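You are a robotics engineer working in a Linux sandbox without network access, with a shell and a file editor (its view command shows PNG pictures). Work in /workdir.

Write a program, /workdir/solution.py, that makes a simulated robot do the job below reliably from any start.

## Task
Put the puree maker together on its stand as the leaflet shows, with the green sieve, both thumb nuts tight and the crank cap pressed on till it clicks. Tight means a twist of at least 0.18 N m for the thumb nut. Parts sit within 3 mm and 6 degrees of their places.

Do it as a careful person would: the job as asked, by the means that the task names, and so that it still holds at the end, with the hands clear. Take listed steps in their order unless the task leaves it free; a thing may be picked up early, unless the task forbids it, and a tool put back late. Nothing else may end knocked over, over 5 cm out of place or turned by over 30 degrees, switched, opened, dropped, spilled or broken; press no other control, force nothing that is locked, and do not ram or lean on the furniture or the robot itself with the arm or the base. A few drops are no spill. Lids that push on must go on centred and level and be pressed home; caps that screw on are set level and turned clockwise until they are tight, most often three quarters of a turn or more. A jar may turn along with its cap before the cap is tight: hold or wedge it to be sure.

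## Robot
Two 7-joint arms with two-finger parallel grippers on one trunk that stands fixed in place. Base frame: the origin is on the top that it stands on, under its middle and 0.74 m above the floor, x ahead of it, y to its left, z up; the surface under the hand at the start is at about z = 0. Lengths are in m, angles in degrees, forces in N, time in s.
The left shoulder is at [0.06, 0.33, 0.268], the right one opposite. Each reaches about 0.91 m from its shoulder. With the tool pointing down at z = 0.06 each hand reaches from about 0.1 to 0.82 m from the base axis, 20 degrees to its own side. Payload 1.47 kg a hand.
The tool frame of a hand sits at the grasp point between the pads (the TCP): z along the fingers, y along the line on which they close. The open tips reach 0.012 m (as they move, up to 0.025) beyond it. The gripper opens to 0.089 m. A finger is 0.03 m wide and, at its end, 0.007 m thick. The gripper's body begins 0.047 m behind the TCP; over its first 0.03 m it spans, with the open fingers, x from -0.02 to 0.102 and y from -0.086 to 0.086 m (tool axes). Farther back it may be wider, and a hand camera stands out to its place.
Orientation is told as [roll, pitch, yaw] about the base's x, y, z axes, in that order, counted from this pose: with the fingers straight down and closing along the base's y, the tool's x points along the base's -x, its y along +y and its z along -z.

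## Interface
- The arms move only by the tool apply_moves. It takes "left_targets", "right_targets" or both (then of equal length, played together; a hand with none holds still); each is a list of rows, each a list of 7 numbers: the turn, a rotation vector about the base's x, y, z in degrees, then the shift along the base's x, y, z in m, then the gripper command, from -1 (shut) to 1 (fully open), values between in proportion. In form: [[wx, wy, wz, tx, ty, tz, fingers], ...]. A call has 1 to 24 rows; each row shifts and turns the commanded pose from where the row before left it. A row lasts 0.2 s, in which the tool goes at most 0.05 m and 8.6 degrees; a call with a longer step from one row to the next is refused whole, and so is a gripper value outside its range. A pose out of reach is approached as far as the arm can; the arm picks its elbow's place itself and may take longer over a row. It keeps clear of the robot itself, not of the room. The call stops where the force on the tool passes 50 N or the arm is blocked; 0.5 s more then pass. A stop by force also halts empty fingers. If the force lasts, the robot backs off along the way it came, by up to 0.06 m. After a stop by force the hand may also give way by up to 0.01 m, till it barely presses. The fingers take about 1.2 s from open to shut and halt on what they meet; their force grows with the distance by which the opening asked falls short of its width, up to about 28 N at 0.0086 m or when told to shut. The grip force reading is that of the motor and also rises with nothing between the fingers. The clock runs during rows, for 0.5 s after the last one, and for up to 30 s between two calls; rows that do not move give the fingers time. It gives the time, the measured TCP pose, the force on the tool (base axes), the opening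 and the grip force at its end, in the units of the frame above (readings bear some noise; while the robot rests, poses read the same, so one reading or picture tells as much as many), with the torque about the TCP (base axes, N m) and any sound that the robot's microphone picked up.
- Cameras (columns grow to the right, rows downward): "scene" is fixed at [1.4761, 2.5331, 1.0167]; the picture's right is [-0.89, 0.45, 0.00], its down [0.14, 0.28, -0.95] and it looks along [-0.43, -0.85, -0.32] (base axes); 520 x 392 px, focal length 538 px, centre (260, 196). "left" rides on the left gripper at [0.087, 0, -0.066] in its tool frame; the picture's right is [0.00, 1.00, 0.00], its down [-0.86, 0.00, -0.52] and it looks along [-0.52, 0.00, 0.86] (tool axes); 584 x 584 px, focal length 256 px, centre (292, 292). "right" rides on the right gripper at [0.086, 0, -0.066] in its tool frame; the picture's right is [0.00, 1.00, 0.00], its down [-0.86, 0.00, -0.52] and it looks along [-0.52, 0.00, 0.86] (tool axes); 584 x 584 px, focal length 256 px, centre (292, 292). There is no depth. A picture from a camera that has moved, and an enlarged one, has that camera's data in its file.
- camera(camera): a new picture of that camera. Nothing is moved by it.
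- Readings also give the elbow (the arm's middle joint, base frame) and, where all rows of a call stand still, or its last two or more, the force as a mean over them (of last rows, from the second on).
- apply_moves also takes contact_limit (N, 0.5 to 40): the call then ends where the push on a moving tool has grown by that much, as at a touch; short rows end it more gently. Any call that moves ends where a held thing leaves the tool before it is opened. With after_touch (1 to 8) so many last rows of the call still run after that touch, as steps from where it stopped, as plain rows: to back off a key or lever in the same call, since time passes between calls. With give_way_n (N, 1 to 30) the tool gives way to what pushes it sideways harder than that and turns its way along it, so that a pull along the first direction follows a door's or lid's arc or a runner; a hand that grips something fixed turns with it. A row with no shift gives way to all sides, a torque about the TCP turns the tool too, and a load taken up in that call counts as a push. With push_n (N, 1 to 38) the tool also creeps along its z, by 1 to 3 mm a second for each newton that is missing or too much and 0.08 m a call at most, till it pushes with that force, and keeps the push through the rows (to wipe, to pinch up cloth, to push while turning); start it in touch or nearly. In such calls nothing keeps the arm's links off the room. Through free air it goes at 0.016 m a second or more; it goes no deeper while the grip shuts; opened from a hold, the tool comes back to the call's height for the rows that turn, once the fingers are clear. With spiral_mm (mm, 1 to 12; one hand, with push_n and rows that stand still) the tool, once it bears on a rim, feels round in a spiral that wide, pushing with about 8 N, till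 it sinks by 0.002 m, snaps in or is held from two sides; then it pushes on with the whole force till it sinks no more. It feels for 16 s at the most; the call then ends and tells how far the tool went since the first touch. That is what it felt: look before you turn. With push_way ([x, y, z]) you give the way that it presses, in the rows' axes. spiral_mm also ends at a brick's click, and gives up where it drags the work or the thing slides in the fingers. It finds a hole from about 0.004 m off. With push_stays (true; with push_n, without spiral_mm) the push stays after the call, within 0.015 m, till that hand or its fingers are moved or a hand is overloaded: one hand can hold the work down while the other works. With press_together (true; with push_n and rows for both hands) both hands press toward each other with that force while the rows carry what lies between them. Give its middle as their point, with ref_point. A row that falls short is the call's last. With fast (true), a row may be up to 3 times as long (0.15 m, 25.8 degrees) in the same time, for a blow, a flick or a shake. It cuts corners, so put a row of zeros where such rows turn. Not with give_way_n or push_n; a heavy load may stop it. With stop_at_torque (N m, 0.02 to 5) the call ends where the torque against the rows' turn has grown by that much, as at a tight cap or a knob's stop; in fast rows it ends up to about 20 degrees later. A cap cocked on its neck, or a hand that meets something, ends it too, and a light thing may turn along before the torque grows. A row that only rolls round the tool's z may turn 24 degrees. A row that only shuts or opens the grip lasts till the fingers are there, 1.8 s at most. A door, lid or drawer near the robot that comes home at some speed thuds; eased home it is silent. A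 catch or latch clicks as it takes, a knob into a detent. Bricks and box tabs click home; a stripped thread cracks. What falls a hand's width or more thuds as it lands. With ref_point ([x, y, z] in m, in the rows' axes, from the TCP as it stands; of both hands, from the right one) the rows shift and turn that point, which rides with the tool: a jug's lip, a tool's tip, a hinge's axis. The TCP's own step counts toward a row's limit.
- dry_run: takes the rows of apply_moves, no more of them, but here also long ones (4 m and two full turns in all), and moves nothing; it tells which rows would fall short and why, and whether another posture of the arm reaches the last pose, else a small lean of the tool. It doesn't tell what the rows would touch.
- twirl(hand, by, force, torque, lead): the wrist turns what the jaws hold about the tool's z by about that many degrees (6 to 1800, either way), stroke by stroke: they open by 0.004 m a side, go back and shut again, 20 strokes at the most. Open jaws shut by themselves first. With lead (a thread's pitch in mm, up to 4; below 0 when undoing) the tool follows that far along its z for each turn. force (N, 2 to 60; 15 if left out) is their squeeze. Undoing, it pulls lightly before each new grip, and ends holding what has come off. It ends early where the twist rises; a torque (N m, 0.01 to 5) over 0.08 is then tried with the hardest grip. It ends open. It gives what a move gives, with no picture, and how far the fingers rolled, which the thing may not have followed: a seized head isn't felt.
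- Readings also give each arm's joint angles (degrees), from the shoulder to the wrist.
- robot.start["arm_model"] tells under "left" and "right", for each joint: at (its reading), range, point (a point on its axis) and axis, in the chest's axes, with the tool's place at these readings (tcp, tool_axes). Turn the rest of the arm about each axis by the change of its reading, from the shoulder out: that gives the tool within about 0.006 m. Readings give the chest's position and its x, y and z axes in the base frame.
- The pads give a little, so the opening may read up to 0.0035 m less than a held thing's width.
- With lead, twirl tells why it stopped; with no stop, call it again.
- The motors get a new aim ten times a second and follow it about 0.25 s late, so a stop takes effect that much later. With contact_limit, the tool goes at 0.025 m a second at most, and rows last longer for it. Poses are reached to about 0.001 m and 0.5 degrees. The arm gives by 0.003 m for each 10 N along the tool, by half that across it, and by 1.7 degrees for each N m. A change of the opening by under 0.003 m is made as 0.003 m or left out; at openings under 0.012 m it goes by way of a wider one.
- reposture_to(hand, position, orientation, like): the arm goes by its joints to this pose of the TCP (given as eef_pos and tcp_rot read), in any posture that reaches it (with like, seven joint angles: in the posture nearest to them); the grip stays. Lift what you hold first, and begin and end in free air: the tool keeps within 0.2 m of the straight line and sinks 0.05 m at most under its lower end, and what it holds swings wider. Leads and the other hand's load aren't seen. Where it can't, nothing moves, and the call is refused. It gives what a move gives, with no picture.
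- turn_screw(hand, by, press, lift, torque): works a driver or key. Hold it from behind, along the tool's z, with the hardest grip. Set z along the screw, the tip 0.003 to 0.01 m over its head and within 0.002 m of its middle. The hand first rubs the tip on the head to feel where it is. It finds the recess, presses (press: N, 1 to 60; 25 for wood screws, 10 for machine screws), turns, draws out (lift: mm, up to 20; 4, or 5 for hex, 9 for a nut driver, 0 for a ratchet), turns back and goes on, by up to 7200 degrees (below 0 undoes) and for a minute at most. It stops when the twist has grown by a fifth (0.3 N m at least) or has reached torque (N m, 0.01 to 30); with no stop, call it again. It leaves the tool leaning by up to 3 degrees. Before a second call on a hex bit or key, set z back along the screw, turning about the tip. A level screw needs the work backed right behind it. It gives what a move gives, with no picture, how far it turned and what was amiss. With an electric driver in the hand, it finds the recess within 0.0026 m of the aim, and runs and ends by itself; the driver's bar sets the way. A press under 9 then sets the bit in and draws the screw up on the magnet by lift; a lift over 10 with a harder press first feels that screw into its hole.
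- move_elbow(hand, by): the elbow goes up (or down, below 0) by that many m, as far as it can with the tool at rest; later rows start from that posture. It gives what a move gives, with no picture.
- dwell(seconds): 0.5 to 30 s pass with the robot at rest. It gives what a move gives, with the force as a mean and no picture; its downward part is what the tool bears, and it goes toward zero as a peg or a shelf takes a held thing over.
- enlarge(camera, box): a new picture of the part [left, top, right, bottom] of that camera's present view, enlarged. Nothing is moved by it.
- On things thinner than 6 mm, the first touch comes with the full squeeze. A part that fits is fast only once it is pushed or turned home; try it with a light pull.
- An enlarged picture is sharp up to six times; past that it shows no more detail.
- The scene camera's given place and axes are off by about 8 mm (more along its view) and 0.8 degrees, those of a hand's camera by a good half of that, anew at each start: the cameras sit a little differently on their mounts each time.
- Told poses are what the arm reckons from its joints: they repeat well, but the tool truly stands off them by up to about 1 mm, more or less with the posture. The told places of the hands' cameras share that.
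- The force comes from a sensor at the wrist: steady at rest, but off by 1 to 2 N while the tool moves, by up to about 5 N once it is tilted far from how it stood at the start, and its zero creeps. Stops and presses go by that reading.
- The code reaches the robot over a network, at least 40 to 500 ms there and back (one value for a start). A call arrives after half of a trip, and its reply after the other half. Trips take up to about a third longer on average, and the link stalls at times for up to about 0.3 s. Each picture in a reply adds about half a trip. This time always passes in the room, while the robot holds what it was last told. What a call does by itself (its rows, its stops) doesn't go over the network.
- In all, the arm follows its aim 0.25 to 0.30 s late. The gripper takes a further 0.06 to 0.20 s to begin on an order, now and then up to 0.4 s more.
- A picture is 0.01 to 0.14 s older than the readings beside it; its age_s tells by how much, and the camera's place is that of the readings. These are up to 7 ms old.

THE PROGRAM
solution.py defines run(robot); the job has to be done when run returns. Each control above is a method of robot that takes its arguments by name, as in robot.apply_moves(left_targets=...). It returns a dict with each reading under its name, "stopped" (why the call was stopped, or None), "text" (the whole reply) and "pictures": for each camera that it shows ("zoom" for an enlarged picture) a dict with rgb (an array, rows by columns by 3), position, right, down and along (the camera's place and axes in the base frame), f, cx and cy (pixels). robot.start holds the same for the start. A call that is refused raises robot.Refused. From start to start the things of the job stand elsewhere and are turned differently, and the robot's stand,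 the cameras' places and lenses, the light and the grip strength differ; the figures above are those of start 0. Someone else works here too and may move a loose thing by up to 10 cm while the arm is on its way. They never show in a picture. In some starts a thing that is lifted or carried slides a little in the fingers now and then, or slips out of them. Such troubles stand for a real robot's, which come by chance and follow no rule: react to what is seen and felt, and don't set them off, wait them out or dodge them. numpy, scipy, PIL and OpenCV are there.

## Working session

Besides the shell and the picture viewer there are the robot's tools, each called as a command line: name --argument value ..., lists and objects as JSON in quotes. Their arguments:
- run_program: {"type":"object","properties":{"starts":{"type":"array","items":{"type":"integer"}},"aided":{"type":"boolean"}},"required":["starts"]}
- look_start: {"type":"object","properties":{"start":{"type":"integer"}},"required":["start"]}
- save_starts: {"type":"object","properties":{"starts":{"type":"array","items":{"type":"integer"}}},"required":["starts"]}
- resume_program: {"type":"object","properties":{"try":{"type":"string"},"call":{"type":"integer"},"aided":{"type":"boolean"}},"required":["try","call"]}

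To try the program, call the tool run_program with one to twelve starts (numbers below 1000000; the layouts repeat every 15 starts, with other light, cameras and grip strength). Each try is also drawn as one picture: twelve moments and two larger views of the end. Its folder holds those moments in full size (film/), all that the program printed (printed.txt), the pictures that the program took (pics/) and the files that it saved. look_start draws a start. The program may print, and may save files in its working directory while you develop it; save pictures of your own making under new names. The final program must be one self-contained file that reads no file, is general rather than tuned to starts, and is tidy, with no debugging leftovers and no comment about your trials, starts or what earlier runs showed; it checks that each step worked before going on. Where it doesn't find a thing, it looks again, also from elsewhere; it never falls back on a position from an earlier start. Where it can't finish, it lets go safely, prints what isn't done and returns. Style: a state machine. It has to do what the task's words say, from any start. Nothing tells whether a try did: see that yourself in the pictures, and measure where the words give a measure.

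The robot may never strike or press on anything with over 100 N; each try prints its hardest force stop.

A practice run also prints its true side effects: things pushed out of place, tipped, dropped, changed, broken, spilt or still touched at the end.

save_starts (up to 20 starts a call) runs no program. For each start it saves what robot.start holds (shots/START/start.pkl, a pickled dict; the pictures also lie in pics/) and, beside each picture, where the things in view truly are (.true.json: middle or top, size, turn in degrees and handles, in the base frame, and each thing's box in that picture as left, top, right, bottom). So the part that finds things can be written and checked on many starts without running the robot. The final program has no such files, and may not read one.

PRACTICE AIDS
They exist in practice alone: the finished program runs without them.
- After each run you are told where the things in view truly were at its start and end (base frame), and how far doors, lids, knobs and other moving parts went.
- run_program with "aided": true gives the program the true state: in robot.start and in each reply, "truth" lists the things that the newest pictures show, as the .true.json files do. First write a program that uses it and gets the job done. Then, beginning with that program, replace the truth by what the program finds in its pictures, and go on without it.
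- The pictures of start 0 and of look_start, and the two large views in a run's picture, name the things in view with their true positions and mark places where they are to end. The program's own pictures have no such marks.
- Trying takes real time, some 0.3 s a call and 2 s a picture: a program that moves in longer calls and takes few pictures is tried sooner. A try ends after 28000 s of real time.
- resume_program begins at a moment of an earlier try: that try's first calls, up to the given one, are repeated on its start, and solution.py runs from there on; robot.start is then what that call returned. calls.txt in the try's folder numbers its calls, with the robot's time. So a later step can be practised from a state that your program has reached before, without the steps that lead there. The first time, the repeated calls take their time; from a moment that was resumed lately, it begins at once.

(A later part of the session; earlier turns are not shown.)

```bash
cd /workdir && ls && wc -l src/*.py && cat lg.sh
```

```text
build.py
c1.py
c2.py
core.py
dev.py
dims.py
dl.py
dl.sh
ed.py
g1.py
g2.py
g3.py
g4.py
kin.py
kin2.py
lg.sh
lib0.py
log.txt
mont.py
o1.py
o10.py
o11.py
o12.py
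o13.py
o14.py
o15.py
o16.py
o17.py
o18.py
o19.py
o2.py
o20.py
o21.py
o22.py
o23.py
o24.py
o25.py
o26.py
o27.py
o28.py
o29.py
o3.py
o30.py
o31.py
o32.py
o33.py
o34.py
o35.py
o36.py
o37.py
o38.py
o39.py
o4.py
o40.py
o41.py
o42.py
o43.py
o44.py
o45.py
o46.py
o47.py
o48.py
o49.py
o5.py
o6.py
o7.py
o8.py
o9.py
off.py
pics
runs
rv.py
shots
show_truth.py
sm.py
solution.py
src
start0
t_dev.py
t_drop.py
t_drop2.py
t_hop.py
t_miss.py
t_probe.py
t_slip.py
t_survey.py
t_track.py
t_twist.py
tmp
v1.py
v2.py
   97 src/a_base.py
   92 src/b_kin.py
  222 src/c_shape.py
  229 src/d_view.py
  234 src/e_scene.py
  132 src/f_hand.py
  358 src/g_plan.py
  507 src/h_job.py
 1871 total
#!/bin/bash
# lg.sh run [from-pattern]
f=runs/${1/_/_start}/log.txt
sed -n "/${2:-cal right}/,\$p" $f | sed 's/stopped in row [0-9]* (\w* hand)://; s/; the commanded pose is now the measured one//; s/(1 is at the shoulder)//; s/it sank and bears again, or is held from two sides/sank/; s/ tool went since the first touch//' | awk '/\* dry/{n++; if(n>2) next} !/\* dry/{n=0} {print}' | cut -c1-${3:-210}
```

```bash
cd /workdir && cat src/h_job.py
```

```text
# ---------------------------------------------------------------- the job

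IN_HAND = (0.0007, 0.0005, 0.0004, 0.006, 0.012, 0.008, 0.03)
SLID = (0.0008, 0.0005, 0.0015, 0.008, 0.03, 0.01, 0.03)
ON_STAND = (0.002, 0.002, 0.001, 0.01, 0.01, 0.05)
FINE = (0.004, 0.002, 0.001, 0.0005)
LEAST_QUALITY = {PADDLE: 0.3, BAR: 0.4}  # On the stand, other parts hide or match many of their edges.
RIM_HELD, PLAY = (BOWL, HOPPER), 3  # These sit so many times less exactly in the fingers, and swing easily.
LOOKOUTS = np.array(list(product((0.2, 0.45), (-0.45, -0.15, 0.15, 0.45), (0,))))
NUT_TORQUE, THREAD_PITCH_MM, CAP_FORCE = 0.3, 1.25, 30
HARD, MOST_TRIES = 25, 30  # A plan that costs more is a last resort.


class Trouble(Exception):
    """A step cannot be finished."""


class Job:
    """The state machine: each state is a method that returns the next one, or None at the end."""

    def __init__(self, robot):
        self.robot, self.hands = robot, []
        self.hands += [Hand(robot, side, self.hands) for side in SIDES]
        self.scene = Scene([hand.arm.shoulder[:2] for hand in self.hands])
        self.todo = list(STEPS)
        self.hand = self.hands[1]
        self.views, self.set_aside = [], []
        self.plan = self.held = None
        self.tries = self.doubts = 0

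    def run(self):
        state = self.survey
        try:
            while state:
                state = state()
        except (Trouble, self.robot.Refused) as trouble:
            print(trouble)
            if self.held:
                self.let_go()
        self.park(self.hand)
        missing = [step.name for step in self.todo if step.yaws]
        print("Not done: " + ", ".join(missing) + "." if missing else "The puree maker is assembled.")

    @property
    def step(self):
        return self.todo[0]

    @property
    def thing(self):
        return self.scene[self.step.name]

    def count_try(self, what):
        self.tries += 1
        if self.tries > MOST_TRIES:
            raise Trouble(f"Too many tries at the {what}.")

    # Getting about

    def rise(self, hand):
        """Bring a hand high above the table, sideways too if the other arm is in the way."""
        if hand.pose.p[2] < ALOFT - 0.01:
            shifts = np.concatenate([[0 * UP], *(disc(radius, 0.0, sides=8) for radius in (0.05, 0.1))])
            goals = [aloft(hand, hand.pose).shifted(shift) for shift in shifts]
            hand.move(next(filter(hand.can_follow, goals), goals[0]))

    def park(self, hand):
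        self.rise(hand)
        return hand.reposture(PARKED[hand.side])

    def travel(self, hand, q):
        """Bring a hand to a posture high above the table, with the other one out of the way."""
        if self.hand is not hand:
            self.park(self.hand)
        self.hand = hand
        self.rise(hand)
        return hand.reposture(q) or self.park(hand) and hand.reposture(q)

    def look_round(self, spot, ways=(0, np.pi), distance=0.0):
        """Views of a spot from above, the camera looking in each of the ways in turn."""
        for way in ways:
            tool = tool_at(spot, way).shifted(-distance * turn(2, way)[:, 0]).at_height(ALOFT)
            q, _, hand = min(((*posture_for(hand, tool), hand) for hand in self.hands),
                             key=lambda choice: choice[1] + (choice[2] is not self.hand))
            if q is not None and self.travel(hand, q):
                yield hand.look()

    def let_go(self):
        """Lower a held part till it bears on something, open the fingers and draw back."""
        if self.held:
            lowest = (self.hand.pose @ self.held)(self.thing.shape.corners)[:, 2].min()
            self.hand.touch(self.hand.pose.shifted(-(lowest + 0.002) * UP))
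        self.open_up()

    def open_up(self):
        self.held = None
        self.hand.set_opening(self.plan.grasp.opening)
        self.hand.move(backed(self.hand.pose, HOVER if self.plan.grasp.rough else BACK_OFF))

    # Measuring

    @property
    def gripping(self):
        grasp, width = self.plan.grasp, self.hand.width
        return 0.0025 < width < grasp.width + 0.01 if grasp.rough else abs(width - grasp.width) < 0.003

    def measure(self, guess, *options):
        """The part's pose near a guess and the quality of that fit, from a close look."""
        shape = self.thing.shape
        return locate(shape, [self.hand.look(guess(shape.cloud))], guess, *options)

    def measure_held(self):
        """Find how the part sits in the fingers, and give the angle by which it has swung since last measured.

        It counts as slid only where that fits clearly better.
        """
        hand, shape = self.hand, self.thing.shape
        view = hand.look((hand.pose @ self.held)(shape.cloud))
        frame, pads = view.camera.inverse() @ hand.pose, Pose((0, 0, 0.015))
        down, play = unit(-hand.pose.R[2] * (1, 0, 1)), PLAY if shape in RIM_HELD else 1

        def attempt(spread, slide, swing, spin):
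            def held(x):
                change = nudge(x[:6] + (*(slide * down), 0, swing, 0))
                return pads @ change @ pads.inverse() @ self.held @ spin @ Pose.level(0, 0, 0, x[6])

            x, quality = fit(shape, [view], lambda x, _: frame @ held(x), play * np.array(spread), FINE)
            return quality - 4 * abs(slide + x[2]) - 0.2 * abs(swing + x[4]), held(x)

        found = [(0.35, self.held)] + [attempt(IN_HAND, 0, 0, spin) for spin in shape.spins]
        if max(score for score, _ in found) < 0.7:
            swings = rad([0, -7, 7, -14, 14] if shape in (BAR, CRANK, *RIM_HELD) else [0])
            starts = product(np.arange(0, 0.016, 0.003), swings, shape.spins)
            found += [(score - 0.12, held) for score, held in (attempt(SLID, *start) for start in starts)]
        score, held = max(found, key=lambda item: item[0])
        note("  held", hand.width, score, (held.p - self.held.p) * 1000, deg(rotvec(held.R @ self.held.R.T)), len(found))
        swung, self.held = norm(rotvec(held.R @ self.held.R.T)), held
        return swung

    # States: getting to know the table

    def survey(self):
        """Look over the table with both hands and find the stand and the leaflet."""
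        scene, self.views = self.scene, []
        self.count_try("stand")
        for hand in self.hands:
            hand.grip = 1.0
            hand.move(hand.pose.at_height(0.42))
        for hand in self.hands:
            views = [hand.look() for way in (60, 5, -50)
                     if self.travel(hand, rad([way * SIDES[hand.side], -55, 0, 133, 0, 71, 0]))]
            hand.balance(views)
            self.views += views
        more = chain.from_iterable(map(self.look_round, LOOKOUTS))
        while not scene.find_stand(self.views):
            self.views.append(next(more, None))
            if self.views[-1] is None:
                raise Trouble("The stand and its leaflet were not found.")
        return self.calibrate

    def calibrate(self):
        """Fit each camera's mount, and the stand as that arm sees it, from views all round."""
        scene, stand = self.scene, self.scene.stand
        for hand in self.hands[::-1]:
            out = stand.pose.p - hand.arm.shoulder
            poses = [tool_at(stand.pose.p + z * UP, np.arctan2(out[1], out[0]) + np.pi + rad(way))
                     for way, z in ((-120, 0.34), (-120, 0.3), (-40, 0.21), (40, 0.3), (120, 0.21))]
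            q, _ = posture_for(hand, poses[0])
            if q is None or not self.travel(hand, q):
                return self.survey
            views = []
            for pose in poses[1:]:
                hand.move(pose)
                views.append(hand.look(stand.pose(STAND.cloud), 0.02))
            guess = scene.search(stand, views[:1], [views[0].open_table()], stand.pose.p, 0.03) or stand.pose
            guess = Pose.level(*guess.p[:2], 0, stand.pose.yaw + wrap(guess.yaw - stand.pose.yaw, np.pi))
            x, quality = fit(
                STAND, views, lambda x, view: (view.told @ nudge(x)).inverse() @ guess @ Pose.level(*x[6:8], 0, x[8]),
                [0.004] * 3 + [0.008] * 3 + [0.01, 0.01, 0.03], (0.016, 0.012, 0.008, 0.004, 0.002, 0.001, 0.001))
            note("cal", hand.side, x[:6] * 1000, (guess @ Pose.level(*x[6:8], 0, x[8])).p * 1000, deg(guess.yaw + x[8]), quality)
            if quality < 0.55:
                return self.survey
            hand.mount, hand.stand = nudge(x), guess @ Pose.level(*x[6:8], 0, x[8])
            stand.pose = hand.stand
        scene.update(self.views)
        self.todo[:0], self.tries = early_steps(scene, self.hands), 0
        note("missing", [t.name for t in scene.things if t.pose is None], "early", [s.name for s in self.todo if not s.yaws])
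        return self.choose

    def search(self):
        """Look for the part anew: below the hand, then round the stand and all over the table, near places first."""
        thing, stand = self.thing, self.scene.stand.pose
        thing.pose = thing.rest = None
        self.rise(self.hand)
        self.scene.update([self.hand.look()])
        here, sides = self.hand.pose.p * (1, 1, 0), stand.yaw + rad([90, 180, 270, 0])
        rounds = [(norm(spot - here), spot, self.look_round(spot)) for spot in LOOKOUTS]
        rounds.append((norm(stand.p - here) - 0.1, stand.p, self.look_round(stand.p, sides, 0.1)))
        for _, spot, more in sorted(rounds, key=lambda item: item[0]):
            views = []
            while thing.pose is None and (view := next(more, None)):
                views.append(view)
                self.scene.update([view])
            if thing.pose is None and len(views) > 1:
                thing.pose = self.scene.search_askew(thing, views, spot, 0.15)
            note("  search", len(views), thing.pose and thing.pose.p)
            if thing.pose:
                return self.examine
        raise Trouble(f"The {thing.name} was not found.")

    def examine(self):
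        """Look closely from several sides to tell how the part lies, or that it is something else."""
        thing = self.thing
        self.count_try(thing.name)
        views = [hand.look(thing.cloud, 0.035) for hand, q in viewpoints(thing, self.scene, self.hands)
                 if self.travel(hand, q)]
        if not views:
            raise Trouble(f"The {thing.name} lies out of reach.")
        if self.scene.identify(thing, views):
            return self.choose
        thing.false_spots.append(thing.cloud)
        return self.search

    # States: fetching a part

    def choose(self):
        """Plan how to take the part; where that is hard, set aside a neighbour or draw the part into the open."""
        self.count_try(self.step.name)
        if self.thing.pose is None:
            return self.search
        planner = Planner(self.step, self.scene, self.hands)
        self.plan = planner.best()
        if self.plan is None or self.plan.cost > HARD:
            if not self.step.yaws:
                return self.next_step
            if self.make_room():
                return self.choose
            self.plan = planner.first_of(planner.shiftings()) or self.plan
        return self.approach if self.plan else self.search

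    def make_room(self):
        """Put first a step that sets aside a neighbour of the part, each at most once; False if there is none."""
        def gap(step):
            other = self.scene[step.name]
            if other is self.thing or other.pose is None or other.mounted or other in self.set_aside:
                return np.inf
            return norm(other.cloud - self.thing.middle).min()

        for step in sorted(STEPS, key=gap):
            aside = replace(step, yaws=())
            if gap(step) < 0.1 and Planner(aside, self.scene, self.hands).best():
                note("  ROOM", step.name, gap(step))
                self.set_aside.append(self.scene[step.name])
                self.todo.insert(0, aside)
                return True
        return False

    def approach(self):
        """Go to above the part and look whether it and its neighbours still lie as planned for."""
        plan, hand = self.plan, self.plan.hand
        if not (hand is self.hand and abs(hand.q - plan.stage).max() < rad(12) or self.travel(hand, plan.stage)):
            return self.shun(plan.pick)
        hand.set_opening(plan.grasp.opening)
        note(self.step.name.upper(), hand.side, "cost", plan.cost, "FALLEN", deg(self.thing.pose.tilt), deg(plan.goal.tilt), "lean", 180 - deg((self.thing.pose @ plan.grasp.tool).tilt), plan.grasp.width, plan.goal.p, deg(plan.pick).round().astype(int), deg(plan.place).round().astype(int)) if plan.grasp.rough else None
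        if plan.grasp.rough:
            return self.relay
        moved = self.scene.update([hand.look()])
        note(self.step.name.upper(), hand.side, "cost", plan.cost, "aside" * plan.aside, int(plan.grasp.cost * 10), deg(plan.pick).round().astype(int), deg(plan.place).round().astype(int), ["MOVED " + t.name for t in moved])
        return self.choose if moved else self.rehearse

    def shun(self, posture):
        """Try again, if possible in another way."""
        note("  shun", "pick" if posture is self.plan.pick else "place")
        self.plan.hand.shunned.append(posture)
        return self.choose

    def route(self, start, held, lead=()):
        """A way for the held part to above its goal that the arm can follow, and leave again; else None."""
        hand, plan = self.hand, self.plan
        down = plan.goal @ held.inverse()
        end, out = down.shifted((self.entry + 0.012) * UP), backed(down, BACK_OFF)
        paths = carry_paths(plan, start, end, held, self.thing.shape, self.scene.obstacles(but=self.thing))
        return next((path for path in paths if hand.can_follow(*lead, *path, down, out, aloft(hand, out))), None)

    def rehearse(self):
        """Make sure that the arm can go the whole way before it takes the part."""
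        plan = self.plan
        tool = self.thing.pose @ plan.grasp.tool
        lead = backed(tool, HOVER), tool, tool.shifted(LIFT * UP)
        if not self.hand.can_follow(*lead, tool.shifted(0.1 * UP)):
            return self.shun(plan.pick)
        return self.grasp if self.route(lead[-1], plan.grasp.tool.inverse(), lead) else self.shun(plan.place)

    def descend(self, tool):
        """Go down round a part, feeling for anything in the way; True if the hand got there."""
        hand = self.hand
        touched = any(hand.touch(backed(tool, distance)) for distance in (0.01, 0.0))
        if touched and not self.plan.grasp.rough or not hand.near(tool, 0.004, 2):
            note("  blocked", tool.inverse()(hand.pose.p) * 1000, deg(rotvec(hand.pose.R @ tool.R.T)), hand.force)
            hand.shunned.append(self.plan.pick)
            return False
        return True

    def relay(self):
        """Take a part that lies badly, turn it high above the table, lay it down, and see how it lies then."""
        hand, plan = self.hand, self.plan
        tool, goal = self.thing.pose @ plan.grasp.tool, plan.goal @ plan.grasp.tool
        hover = backed(tool, HOVER)
        over, cost = posture_for(hand, aloft(hand, goal).shifted(0.04 * UP), plan.place)
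        if cost > 20:
            return self.shun(plan.place)
        if not (hand.can_follow(hover, tool, hover, aloft(hand, hover)) and hand.move(hover)):
            return self.shun(plan.pick)
        if self.descend(tool):
            hand.set_opening(0)
            note("  TURN", hand.width)
        if self.gripping:
            self.held = plan.grasp.tool.inverse()
            points, out = self.scene.obstacles(but=self.thing), [tool.shifted(z * UP) for z in (0.01, 0.03, 0.06)]
            if any(clearance(pose, hand.width, points) < 0.003 for pose in out) or not hand.can_follow(*out):
                out = [tool.shifted(0.005 * UP), hover]
            if not hand.move(*out, contact_limit=15):
                self.open_up()
                hand.shunned.append(plan.pick)
                return self.search
            for q, high, low in ((over, goal.shifted(0.1 * UP), goal.shifted(LIFT * UP)), (plan.stage, hover, tool)):
                if (self.travel(hand, q) and hand.can_follow(high, low, backed(low, HOVER))
                        and hand.move(high) and not hand.touch(low)):
                    break
                hand.shunned.append(plan.place)
        self.let_go()
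        return self.search

    def grasp(self):
        """Measure the part from close by, go down round it and close the fingers."""
        hand, thing, plan = self.hand, self.thing, self.plan
        tool = thing.pose @ plan.grasp.tool
        if not hand.move(backed(tool, HOVER)):
            return self.shun(plan.pick)
        pose, quality = self.measure(thing.pose)
        note("  hover", (pose.p - thing.pose.p)[:2] * 1000, deg(wrap(pose.yaw - thing.pose.yaw)), quality)
        if quality < 0.4:
            self.doubts += 1
            return self.shun(plan.pick) if self.doubts % 2 else self.search
        thing.pose, tool = pose, pose @ plan.grasp.tool
        if self.descend(tool):
            found, quality = self.measure(pose, PLANAR, FINE)
            note("  down", (found.p - pose.p)[:2] * 1000, deg(wrap(found.yaw - pose.yaw)), quality)
            if quality > 0.35 and norm(found.p - pose.p) < 0.004:
                off_centre = tool.R[:, 1] * ((hand.pose.p - tool.p) @ tool.R[:, 1])
                self.held = hand.pose.inverse() @ pose.shifted(off_centre)
                hand.set_opening(0)
                if self.gripping:
                    return self.lift
                note("  missed", hand.width)
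        self.open_up()
        return self.choose

    def lift(self):
        """Lift the part and see that it has come along."""
        self.hand.move(self.hand.pose.shifted(LIFT * UP), step=0.02)
        return self.carry if self.gripping else self.lost

    def carry(self):
        """Bring the part to above its goal."""
        hand, plan = self.hand, self.plan
        self.measure_held()
        path = self.route(hand.pose, self.held)
        if path:
            hand.move(*path, step=0.03)
        note("  carried", path and hand.near(path[-1], 0.004, 2.5), path and (path[0] @ self.held).p[2], deg(hand.q - plan.place).round().astype(int))
        if not self.gripping:
            return self.lost
        return self.seat if path and hand.near(path[-1], 0.01, 5) else self.put_back

    def put_back(self):
        """Bring the part back to where it lay, to take it anew."""
        plan = self.plan
        note("  put back")
        if plan.goal is self.thing.pose:
            raise Trouble(f"The {self.step.name} cannot be brought back.")
        plan.hand.shunned.append(plan.place)
        self.plan = replace(plan, goal=self.thing.pose, aside=True, pick=self.hand.q, place=plan.pick)
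        return self.carry

    def lost(self):
        """The part has left the fingers: feel for it at its place if it was right above that, else look for it."""
        hand, plan = self.hand, self.plan
        print(f"The {self.step.name} slipped out of the fingers.")
        note("  LOST", hand.pose.p, hand.width)
        self.held = None
        hand.set_opening(plan.grasp.opening)
        above = norm((hand.pose.p - (plan.goal @ plan.grasp.tool).p)[:2]) < 0.01
        return self.retake if above and not plan.aside else self.search

    def retake(self):
        """Draw out a part that lies loose at its place, to put it on afresh."""
        hand, plan = self.hand, self.plan
        self.count_try(self.step.name)
        tool = plan.goal.shifted(self.step.rest * UP) @ plan.grasp.tool
        if hand.move(backed(tool, BACK_OFF)):
            hand.touch(tool)
            hand.set_opening(0)
        note("  RETAKE", tool.inverse()(hand.pose.p) * 1000, hand.width)
        if not self.gripping:
            self.open_up()
            return self.search
        self.held = plan.grasp.tool.inverse()
        hand.move(hand.pose.shifted((self.entry + 0.012) * UP), step=0.01)
        return self.put_back if self.gripping else self.lost

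    # States: putting it on

    @property
    def entry(self):
        return 0.004 if self.plan.aside else self.step.entry

    def seat(self):
        """Lower the part onto its place, feeling round for the way in where it bears too soon."""
        hand, plan, shape, top = self.hand, self.plan, self.thing.shape, self.hand.pose
        rest, gently = (0, False) if plan.aside else (self.step.rest, shape in RIM_HELD)
        for _ in range(3):
            self.measure_held()
            tool = plan.goal.shifted(rest * UP) @ self.held.inverse()
            hand.move(tool.shifted((self.entry - rest + 0.01) * UP), step=0.02)
            hand.sound = None
            if self.gripping:
                hand.touch(tool.shifted(-0.003 * UP), gently)
            note("  touch", (hand.pose.p - tool.p) * 1000, hand.force)
            if not self.gripping:
                return self.lost
            if plan.aside:
                return self.release
            for _ in range(1 + gently):
                if hand.pose.p[2] - tool.p[2] > 0.002:
                    hand.stay(4, push_n=3 if gently else 10, spiral_mm=3, push_way=[0, 0, -1])
                    hand.touch(hand.pose.at_height(min(hand.pose.p[2], tool.p[2] - 0.003)), gently)
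                    note("  SPIRAL", (hand.pose.p - tool.p) * 1000, hand.force)
            if hand.pose.p[2] - tool.p[2] < 0.003 and not (gently and self.measure_held() > rad(4)):
                return {NUT: self.tighten, CAP: self.press}.get(shape, self.release)
            hand.move(hand.pose.at_height(tool.p[2] + self.entry - rest), top, step=0.01)
        return self.put_back if self.gripping else self.lost

    def tighten(self):
        """Run the thumb nut down its stud until the twist is reached."""
        hand = self.hand
        self.held = None
        for _ in range(7):
            hand.call("twirl", hand=hand.side, by=1800, force=15, torque=NUT_TORQUE, lead=THREAD_PITCH_MM)
            note("  twirl", (hand.pose.p - (self.plan.goal @ self.plan.grasp.tool).p) * 1000, deg(hand.q[6]), hand.width, hand.force)
            if "rose to the torque" in (hand.reply["stopped"] or ""):
                return self.release
            if hand.width < 0.015:
                return self.lost
        self.open_up()
        raise Trouble(f"The {self.step.name} does not get tight.")

    def press(self):
        """Press the cap on till it clicks."""
        hand = self.hand
        tool = self.plan.goal @ self.held.inverse()
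        hand.stay(12, push_n=CAP_FORCE, push_way=[0, 0, -1])
        note("  press", (hand.pose.p - tool.p) * 1000, hand.force)
        hand.move(hand.pose.shifted(0.0003 * max(hand.force[2], 0) * UP))
        if hand.sound:
            return self.release
        hand.move(hand.pose.at_height(tool.p[2] + self.entry + 0.012), step=0.01)
        self.count_try(self.step.name)
        return self.seat if self.gripping else self.lost

    def release(self):
        """Let go, draw back and check that the part sits where it should, from further sides if need be."""
        hand, plan, thing, shape = self.hand, self.plan, self.thing, self.thing.shape
        self.open_up()
        if plan.aside:
            found, quality = self.measure(plan.goal)
            thing.pose = found if quality > 0.4 else plan.goal
            return self.choose if self.step.yaws else self.next_step
        shape, play = (shape.only(shape.edges[:, 2] > 0.01), PLAY) if shape in RIM_HELD else (shape, 1)
        views = []
        for spin in rad([0, 70, -70]):
            pose = Pose(hand.pose.p, turn(2, spin) @ (plan.goal @ plan.grasp.tool).R)
            if spin and not (hand.can_follow(pose) and hand.move(pose)):
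                continue
            views.append(hand.look(plan.goal(shape.cloud)))
            found, quality = locate(shape, views, plan.goal, play * np.array(ON_STAND), FINE)
            note("  check", plan.goal.inverse()(found.p) * 1000, deg(rotvec(plan.goal.R.T @ found.R)), quality)
            if quality > LEAST_QUALITY.get(shape, 0.5) and norm(found.p - plan.goal.p) < 0.004 and found.tilt < rad(3):
                thing.pose, thing.mounted = plan.goal, True
                return self.next_step
        if thing.shape in (NUT, CAP):
            raise Trouble(f"The {self.step.name} is fast, but not seen in its place.")
        return self.retake

    def next_step(self):
        self.todo.pop(0)
        self.tries = self.doubts = 0
        for hand in self.hands:
            hand.shunned.clear()
        if not self.todo:
            return None
        return self.examine if self.thing.rest.tip else self.choose


def run(robot):
    Job(robot).run()
```

```bash
cd /workdir && cat src/a_base.py src/b_kin.py src/c_shape.py
```

```text
"""Assemble the puree maker on its stand, in the order of the leaflet.

The hand cameras find the parts by colour and shape and measure them by fitting outline models.
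Each camera is calibrated on the stand before its hand is used.  A state machine (class Job)
fetches one part after the other, seats it by sight and feel, and checks it before going on.
Lengths are in metres, angles in radians unless a name says otherwise.
"""
from copy import copy
from dataclasses import dataclass, field, replace
from functools import cached_property, lru_cache
from itertools import chain, product

import cv2
import numpy as np
from scipy.spatial import Delaunay, cKDTree
from scipy.spatial.transform import Rotation

rad, deg = np.radians, np.degrees
UP = np.array([0.0, 0.0, 1.0])
TOOL_DOWN = np.diag([-1.0, 1.0, -1.0])


# ---------------------------------------------------------------- geometry

def norm(v):
    return np.sqrt(np.einsum("...i,...i", v, v))


def unit(v):
    return v / np.maximum(norm(v), 1e-12)[..., None]


def wrap(angle, period=2 * np.pi):
    return (angle + period / 2) % period - period / 2


def turn(axis, angle):
    """Rotation matrices about coordinate axis 0, 1 or 2, for one angle or an array of them."""
    angle = np.asarray(angle, float)
    i, j = (axis + 1) % 3, (axis + 2) % 3
    m = np.zeros(angle.shape + (3, 3))
    m[..., axis, axis] = 1
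    m[..., i, i] = m[..., j, j] = np.cos(angle)
    m[..., j, i] = np.sin(angle)
    m[..., i, j] = -m[..., j, i]
    return m


def rotvec(matrix):
    return Rotation.from_matrix(matrix).as_rotvec()


def rotmat(vector):
    return cv2.Rodrigues(np.asarray(vector, float))[0]


class Pose:
    """A rigid transform: position p and rotation R."""

    def __init__(self, p=(0, 0, 0), R=None):
        self.p = np.array(p, float)
        self.R = np.eye(3) if R is None else np.array(R, float)

    @staticmethod
    def level(x, y, z=0.0, yaw=0.0):
        return Pose((x, y, z), turn(2, yaw))

    def __matmul__(self, other):
        return Pose(self(other.p), self.R @ other.R)

    def __call__(self, points):
        return np.asarray(points) @ self.R.T + self.p

    def inverse(self):
        return Pose(-self.p @ self.R, self.R.T)

    def shifted(self, by):
        return Pose(self.p + by, self.R)

    def at_height(self, z):
        return Pose((self.p[0], self.p[1], z), self.R)

    def toward(self, other, share):
        return Pose(self.p + share * (other.p - self.p), rotmat(share * rotvec(other.R @ self.R.T)) @ self.R)

    @property
    def yaw(self):
        return np.arctan2(self.R[1, 0] - self.R[0, 1], self.R[0, 0] + self.R[1, 1])

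    @property
    def tilt(self):
        return np.arccos(np.clip(self.R[2, 2], -1, 1))


def tool_at(position, yaw):
    """The tool pointing down, its camera looking in the direction yaw."""
    return Pose(position, turn(2, yaw) @ TOOL_DOWN)


# ---------------------------------------------------------------- kinematics

HAND_CORNERS = np.array([(0, 0.05, 0.025), (0, -0.05, 0.025), (0.103, 0, -0.053), (-0.056, 0, -0.078),
                         (0, 0.09, -0.04), (0, -0.09, -0.04)])


class Arm:
    """Forward and closed-form inverse kinematics, with all joints counted about +z or +y."""

    def __init__(self, model, chest):
        points, axes = np.array(model["point"]), unit(np.array(model["axis"]))
        tcp, frame = np.array(model["tcp"]), np.array(model["tool_axes"]).T
        for i, reading in enumerate(rad(model["at"])):
            back = rotmat(-reading * axes[i])
            points[i + 1:] = (points[i + 1:] - points[i]) @ back.T + points[i]
            axes[i + 1:] = axes[i + 1:] @ back.T
            tcp, frame = back @ (tcp - points[i]) + points[i], back @ frame
        self.sign = np.sign(axes.sum(1))
        self.low, self.high = np.sort(rad(model["range"]) * self.sign[:, None]).T
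        self.shoulder = points[0] + chest
        self.upper, self.fore, self.hand = (
            link * (1, 0, 1) for link in (points[3] - points[0], points[4] - points[3], tcp - points[4]))
        self.flange = np.round(frame)

    def forward(self, q):
        """Elbow, wrist and TCP positions and the tool's rotation."""
        q = np.asarray(q)
        m = turn(2, q[..., 0]) @ turn(1, q[..., 1]) @ turn(2, q[..., 2])
        elbow = self.shoulder + m @ self.upper
        m = m @ turn(1, q[..., 3])
        wrist = elbow + m @ self.fore
        m = m @ turn(2, q[..., 4]) @ turn(1, q[..., 5])
        return elbow, wrist, wrist + m @ self.hand, m @ turn(2, q[..., 6]) @ self.flange

    def tool(self, q):
        return Pose(*self.forward(q)[2:])

    def lowest(self, q):
        """The height of the lowest point of the arm beyond its shoulder, over all the given postures."""
        elbow, wrist, tcp, frame = self.forward(q)
        hand = tcp[..., 2, None] + frame[..., 2, :] @ HAND_CORNERS.T
        return min(hand.min(), elbow[..., 2].min() - 0.06, wrist[..., 2].min() - 0.06)

    def limbs(self, q):
        """Spheres (x, y, z, radius) along the arm, from its foot to the gripper's body."""
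        elbow, wrist, tcp, frame = self.forward(q)
        joints = [self.shoulder * (1, 1, 0), self.shoulder, elbow, wrist, tcp - 0.25 * frame[:, 2],
                  tcp - 0.11 * frame[:, 2]]
        return np.concatenate([np.c_[np.linspace(a, b, n), np.full(n, r)] for a, b, n, r in zip(
            joints, joints[1:], (7, 7, 8, 2, 4), (0.065, 0.065, 0.055, 0.05, 0.05))])

    def postures(self, pose):
        """The joint angles that reach a pose, sampled over the last joint's range."""
        q7 = rad(np.arange(-170, 171, 5.0))
        m6 = pose.R @ self.flange.T @ turn(2, -q7)
        wrist, hinge = pose.p - self.shoulder - m6 @ self.hand, m6[..., 1]
        a, b = norm(self.upper), norm(self.fore)
        bend = (norm(wrist) ** 2 - a * a - b * b) / (2 * a * b)
        q4 = (np.arccos(bend.clip(-1, 1)) + np.arctan2(self.upper[0], self.upper[2])
              - np.arctan2(self.fore[0], self.fore[2]))
        elbow = turn(1, q4)
        line, forearm = unit(self.upper + elbow @ self.fore), elbow[..., 2]
        along = (line * forearm).sum(1)
        across = forearm - along[:, None] * line
        local = np.stack([line, unit(across), np.cross(line, unit(across))], -2)
        wrist = unit(wrist)
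        lean = (wrist * hinge).sum(1)
        side = hinge - lean[:, None] * wrist
        swivel = -along * lean / np.maximum(norm(across) * norm(side), 1e-9)
        possible = (abs(bend) < 1) & (abs(swivel) < 1)
        rest = np.sqrt((1 - swivel ** 2).clip(0))[:, None] * np.cross(wrist, unit(side))
        found = []
        for branch in (1, -1):
            out = swivel[:, None] * unit(side) + branch * rest
            m3 = np.stack([wrist, out, np.cross(wrist, out)], -1) @ local
            n = np.swapaxes(m3 @ elbow, 1, 2) @ m6
            q5, q6 = np.arctan2(-n[:, 0, 1], n[:, 1, 1]), np.arctan2(-n[:, 2, 0], n[:, 2, 2])
            for s in (1, -1):
                q = np.c_[np.arctan2(s * m3[:, 1, 2], s * m3[:, 0, 2]), s * np.arccos(m3[:, 2, 2].clip(-1, 1)),
                          np.arctan2(s * m3[:, 2, 1], -s * m3[:, 2, 0]), q4, q5, q6, q7]
                found.append(q[possible & ((q > self.low) & (q < self.high)).all(1)])
        return np.concatenate(found)

    def strain(self, q):
        """A cost that grows near the joints' ends, with a stretched arm and with the elbow's swivel."""
        room = np.minimum(q - self.low, self.high - q)
        near_end = (np.maximum(0, 1 - room / rad([25, 35, 25, 14, 12, 15, 35])) ** 2).sum(-1)
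        stretched = np.maximum(0, 1 - (q[..., 3] - rad(22)) / rad(35)) ** 2
        swivel = np.sin(q[..., 4]) ** 2 + 0.3 * q[..., 2] ** 2
        return 4 * near_end + 4 * stretched + swivel


# ---------------------------------------------------------------- shapes

FAR, ALL, NEAR = -1, 0, 1
# Colour weights under which a face is brighter than what lies around it.
YELLOW, GREEN, RED, WHITE = (0.5, 0.5, -1.2), (-1, 1, 0), (1, -1.2, 0), (0, 0, 1)
STEEL, BLACK, PALE, BRIGHT = (-0.3, 0, 1), (-0.5, -0.5, 0), (1, 0, 0), (0.6, 0.6, 0)


def arc(radius, z, angles, x=0.0, y=0.0):
    return np.stack(np.broadcast_arrays(x + radius * np.cos(angles), y + radius * np.sin(angles), z), 1)


def disc(radius, z, x=0.0, y=0.0, sides=None):
    """A polygon whose sides touch the circle, the first of them facing +x."""
    sides = sides or 4 * int(np.clip(radius / 0.0012, 4, 18))
    return arc(radius / np.cos(np.pi / sides), z, (np.arange(sides) - 0.5) * 2 * np.pi / sides, x, y)


def hole(*args, **options):
    return disc(*args, **options)[::-1]


def slab(x0, x1, half_width, z, corner=0.0):
    quarter = np.linspace(0, np.pi / 2, 4 if corner else 1)
    w = half_width - corner
    centres = [(x1 - corner, w), (x0 + corner, w), (x0 + corner, -w), (x1 - corner, -w)]
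    return np.concatenate([arc(corner, z, quarter + k * np.pi / 2, *c) for k, c in enumerate(centres)])


@dataclass
class Solid:
    """A convex prism under a counter-clockwise outline; a clockwise outline is a hole.

    Its top edge shows in the given tone on the side named by rim, its lower edge if foot is set.
    With a taper its foot is so many times as wide as its top; it is nowhere thicker than `thick`.
    """
    top: np.ndarray
    low: float = 0.0
    tone: tuple = None
    rim: int = FAR
    foot: bool = False
    taper: float = 1.0
    thick: float = 1.0

    @property
    def filled(self):
        return cv2.contourArea(self.top[:, :2].astype(np.float32), oriented=True) > 0

    def below(self, points):
        """The points of its foot that belong to points of its top."""
        middle = self.top.mean(0)
        return np.c_[(middle + self.taper * (points - middle))[:, :2], np.maximum(self.low, points[:, 2] - self.thick)]

    @cached_property
    def corners(self):
        return np.r_[self.top, self.below(self.top)]

    def border(self):
        """Points along the outline and the outward normals there."""
        sides = np.roll(self.top, -1, 0) - self.top
        spacing = np.clip(norm(sides).sum() / 40, 0.001, 0.006)
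        counts = np.maximum(1, np.round(norm(sides) / spacing)).astype(int)
        shares = np.concatenate([(np.arange(n) + 0.5) / n for n in counts])
        sides = np.repeat(sides, counts, 0)
        return np.repeat(self.top, counts, 0) + shares[:, None] * sides, unit(np.cross(sides, UP))

    def skin(self):
        """Points all over its sides."""
        points = self.border()[0]
        feet = self.below(points)
        return np.concatenate(np.linspace(points, feet, 1 + round(norm(points - feet).max() / 0.009)))

    def edges(self):
        """The edges that show: their points as seen from above and from below, outward normals and side."""
        points, normals = self.border()
        feet = self.below(points)
        yield points, feet if self.rim == ALL else points, normals, self.rim
        if self.foot:
            wall = points - feet
            yield feet, feet, unit(normals - norm(wall[:, :2])[:, None] / wall[:, 2:] * UP), NEAR

    def covers(self, points):
        outline = (1000 * self.top[:, :2]).astype(np.float32)
        inside = [cv2.pointPolygonTest(outline, tuple(1000 * p[:2]), True) > -0.5 for p in points]
        return np.array(inside) & (points[:, 2] > self.low - 0.001) & (points[:, 2] < self.top[:, 2].max() + 0.001)


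@dataclass(eq=False)
class Rest:
    """A way of lying on the table: rolled about the thing's own axis, then tipped over about y (degrees)."""
    tip: float
    roll: float
    pose: Pose


class Shape:
    """The model of a thing, made of solids.

    It is searched for by its colour on a map of the given level and cell size.
    Its form repeats after so many degrees, 0 if it is round.  Fits start from each of its spins (degrees).
    Besides standing upright it can lie as given in `falls`, by tip and roll.
    The outlines in `lines` are further edges to fit, and no part of its bulk.
    """

    def __init__(self, colour, level, cell, repeat, *solids, spins=(0,), falls=(), lines=()):
        self.colour, self.level, self.cell, self.repeat = colour, level, cell, rad(repeat)
        self.spins = [Pose.level(0, 0, 0, spin) for spin in rad(spins)]
        self.solids = [solid for solid in solids if solid.filled]
        self.holes = [solid for solid in solids if not solid.filled]
        self.cloud = np.concatenate([solid.border()[0] for solid in self.solids])
        self.corners = np.concatenate([solid.corners for solid in self.solids])
        self.skin = np.concatenate([solid.skin() for solid in self.solids])
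        self.radius = norm(self.cloud[:, :2]).max()
        self.rests = [self.rest(*way) for way in ((0, 0), *falls)]
        edges = []
        for solid in (*solids, *lines):
            for line, under, normals, side in solid.edges() if solid.tone else ():
                free = np.ones(len(line), bool)
                for other in self.solids:
                    if other is not solid and solid.filled:
                        free &= ~other.covers(line)
                edges.append(np.c_[line, under, normals, np.tile((*solid.tone, side), (len(line), 1))][free])
        self.edges = np.concatenate(edges)

    def only(self, kept):
        """The same shape with only some of its edges."""
        part = copy(self)
        part.edges = self.edges[kept]
        return part

    def outline(self, eye):
        """The points, normals and tones of its edges, and which show to an eye or eyes in its own frame."""
        points, under, normals, tones, sides = np.split(self.edges, [3, 6, 9, 12], 1)
        rays = unit(eye[..., None, :] - points)
        shown = sides[:, 0] * np.sign(rays[..., 2]) * (rays * normals).sum(-1) > -0.03
        return np.where(rays[..., 2:] > 0, points, under), normals, tones, shown

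    def rest(self, tip, roll):
        R = turn(1, rad(tip)) @ turn(2, rad(roll))
        points = self.corners @ R.T
        return Rest(tip, roll, Pose(-points.min(0) - np.ptp(points, axis=0) * (0.5, 0.5, 0), R))

    def yaws(self, rest, cell):
        """The directions in which it has to be tried on a map of that cell size."""
        period = 2 * np.pi if rest.tip % 180 else self.repeat
        return np.linspace(0, period, int(period * self.radius / (2.5 * cell)) + 1, False)

    def template(self, pose, eye, cell):
        """A kernel that answers to the thing's outline on a bare surround, as an eye sees it on the map."""
        def cells(points):
            rays = pose(points) - eye
            return (eye + rays * (self.level - eye[2]) / rays[:, 2:])[:, :2] / cell

        half = int(abs(cells(self.corners)).max()) + 6
        plan = np.zeros((2, 2 * half + 1, 2 * half + 1), np.uint8)
        mouths = [hole.top for hole in self.holes if (pose.inverse()(eye)[2] > 0) == (hole.top[0, 2] > 0)]
        for layer, outlines in zip(plan, ([solid.corners for solid in self.solids], mouths)):
            for outline in outlines:
                hull = cv2.convexHull(np.round(16 * (cells(outline) + half)).astype(np.int32))
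                cv2.fillConvexPoly(layer, hull, 1, shift=4)
        inside = (cv2.distanceTransform(plan[0], cv2.DIST_L2, 3) > 1.2) & (plan[1] == 0)
        away = cv2.distanceTransform(1 - plan[0], cv2.DIST_L2, 3)
        around = (away > 0.5) & (away < 4.5)
        return (inside / inside.sum() - around / around.sum()).astype(np.float32) / 2


PLATE_TOP, POST, STUD_TIP = 0.012, 0.085, 0.1428
ENDS = (-POST, POST)
LOBES = np.linspace(0, 2 * np.pi, 48, False)
BLADE = Pose(0.002 * UP, turn(0, rad(21)))(
    np.r_[arc(0.038, 0.0, rad(np.linspace(0, 72, 7))), [(0.008, 0.008, 0), (0.008, 0, 0)]])

STAND = Shape(
    "mint", 0.012, 0.005, 180,
    Solid(slab(-0.1148, 0.1148, 0.0648, 0.011, 0.025), 0, GREEN),
    Solid(disc(0.0422, 0.0176), 0.012, PALE), Solid(hole(0.038, 0.0176), 0.012, PALE),
    *(Solid(disc(0.0042, 0.0134, x, y), 0.012, (1, -1, 0), foot=True) for x in ENDS for y in (-0.042, 0.042)),
    *(Solid(disc(0.0074, 0.1117, x), 0.012, WHITE, NEAR) for x in ENDS),
    *(Solid(disc(0.004, STUD_TIP, x), 0.1117) for x in ENDS))
BOWL = Shape(
    "yellow", 0.045, 0.004, 0,
    Solid(disc(0.0497, 0.052), 0, YELLOW, foot=True, taper=0.724), Solid(hole(0.034, 0.003)),
    lines=[Solid(hole(0.047, 0.052), 0, BRIGHT)])
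HOPPER = Shape(
    "light", 0.05, 0.004, 180,
    Solid(disc(0.064, 0.05), 0, WHITE, foot=True, taper=0.698), Solid(hole(0.04, 0.003)),
    *(Solid(slab(x, x + 0.023, 0.011, 0.0497), 0.044, WHITE) for x in (-POST, POST - 0.023)),
    *(Solid(disc(0.013, 0.05, x), 0.044, WHITE, ALL) for x in ENDS),
    *(Solid(hole(0.0045, 0.05, x), 0.044, WHITE, ALL) for x in ENDS),
    spins=(0, -3, 3), lines=[Solid(hole(0.0612, 0.05), 0, WHITE), Solid(hole(0.035, 0.0), 0, WHITE, NEAR)])
SIEVE, COARSE_SIEVE = (
    Shape(colour, 0.003, 0.004, 0, Solid(disc(0.0408, 0.0027), 0.0003, tone, foot=True),
          Solid(disc(0.0065, 0.018)))
    for colour, tone in (("green", GREEN), ("red", RED)))
PADDLE = Shape(
    "dark", 0.012, 0.0025, 120,
    *(Solid(BLADE @ turn(2, rad(k)).T, 0, BLACK, ALL, thick=0.0025) for k in (0, 120, 240)),
    Solid(disc(0.012, 0.021)), Solid(disc(0.0055, 0.076), 0.021), Solid(disc(0.0027, 0.088), 0.076, STEEL, ALL),
    falls=[(111, 20)])
BAR = Shape(
    "light", 0.007, 0.0025, 180,
    Solid(slab(-POST, POST, 0.0076, 0.0067), 0, STEEL, ALL),
    Solid(disc(0.0123, 0.0158), 0, STEEL, ALL), Solid(hole(0.0063, 0.0158), 0, STEEL, ALL),
    *(Solid(disc(0.0114, 0.0073, x), 0, STEEL, ALL) for x in ENDS),
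    *(Solid(hole(0.0045, 0.0073, x), 0, STEEL, ALL) for x in ENDS), falls=[(175, 0)])
NUT = Shape(
    "dark", 0.012, 0.002, 45,
    Solid(arc(0.0137 + 0.0006 * np.cos(8 * LOBES), 0.0162, LOBES), 0.006, BLACK, foot=True), Solid(disc(0.008, 0.006)),
    spins=(0, -15, 15), falls=[(90, 0), (180, 0)])
CRANK = Shape(
    "red", 0.012, 0.0025, 360,
    Solid(disc(0.012, 0.012), 0, RED, foot=True), Solid(hole(0.0051, 0.012, sides=6), 0, PALE, ALL),
    Solid(slab(0, 0.06, 0.008, 0.0068), 0.0008, RED, foot=True),
    Solid(disc(0.0098, 0.0375, 0.052), 0.007, RED), Solid(disc(0.005, 0.04, 0.052), 0.0375, taper=1.9),
    falls=[(90, 90), (90, -90), (154, 180)])
CAP = Shape(
    "light", 0.015, 0.002, 0,
    Solid(disc(0.0115, 0.0157), 0, STEEL, foot=True), Solid(disc(0.008, 0.019), 0.0157, taper=1.4),
    Solid(hole(0.005, 0.0)), falls=[(90, 0), (180, 0)])
CROCK = Shape("blue", 0.075, 0.005, 0, Solid(disc(0.073, 0.085), 0, STEEL))
```

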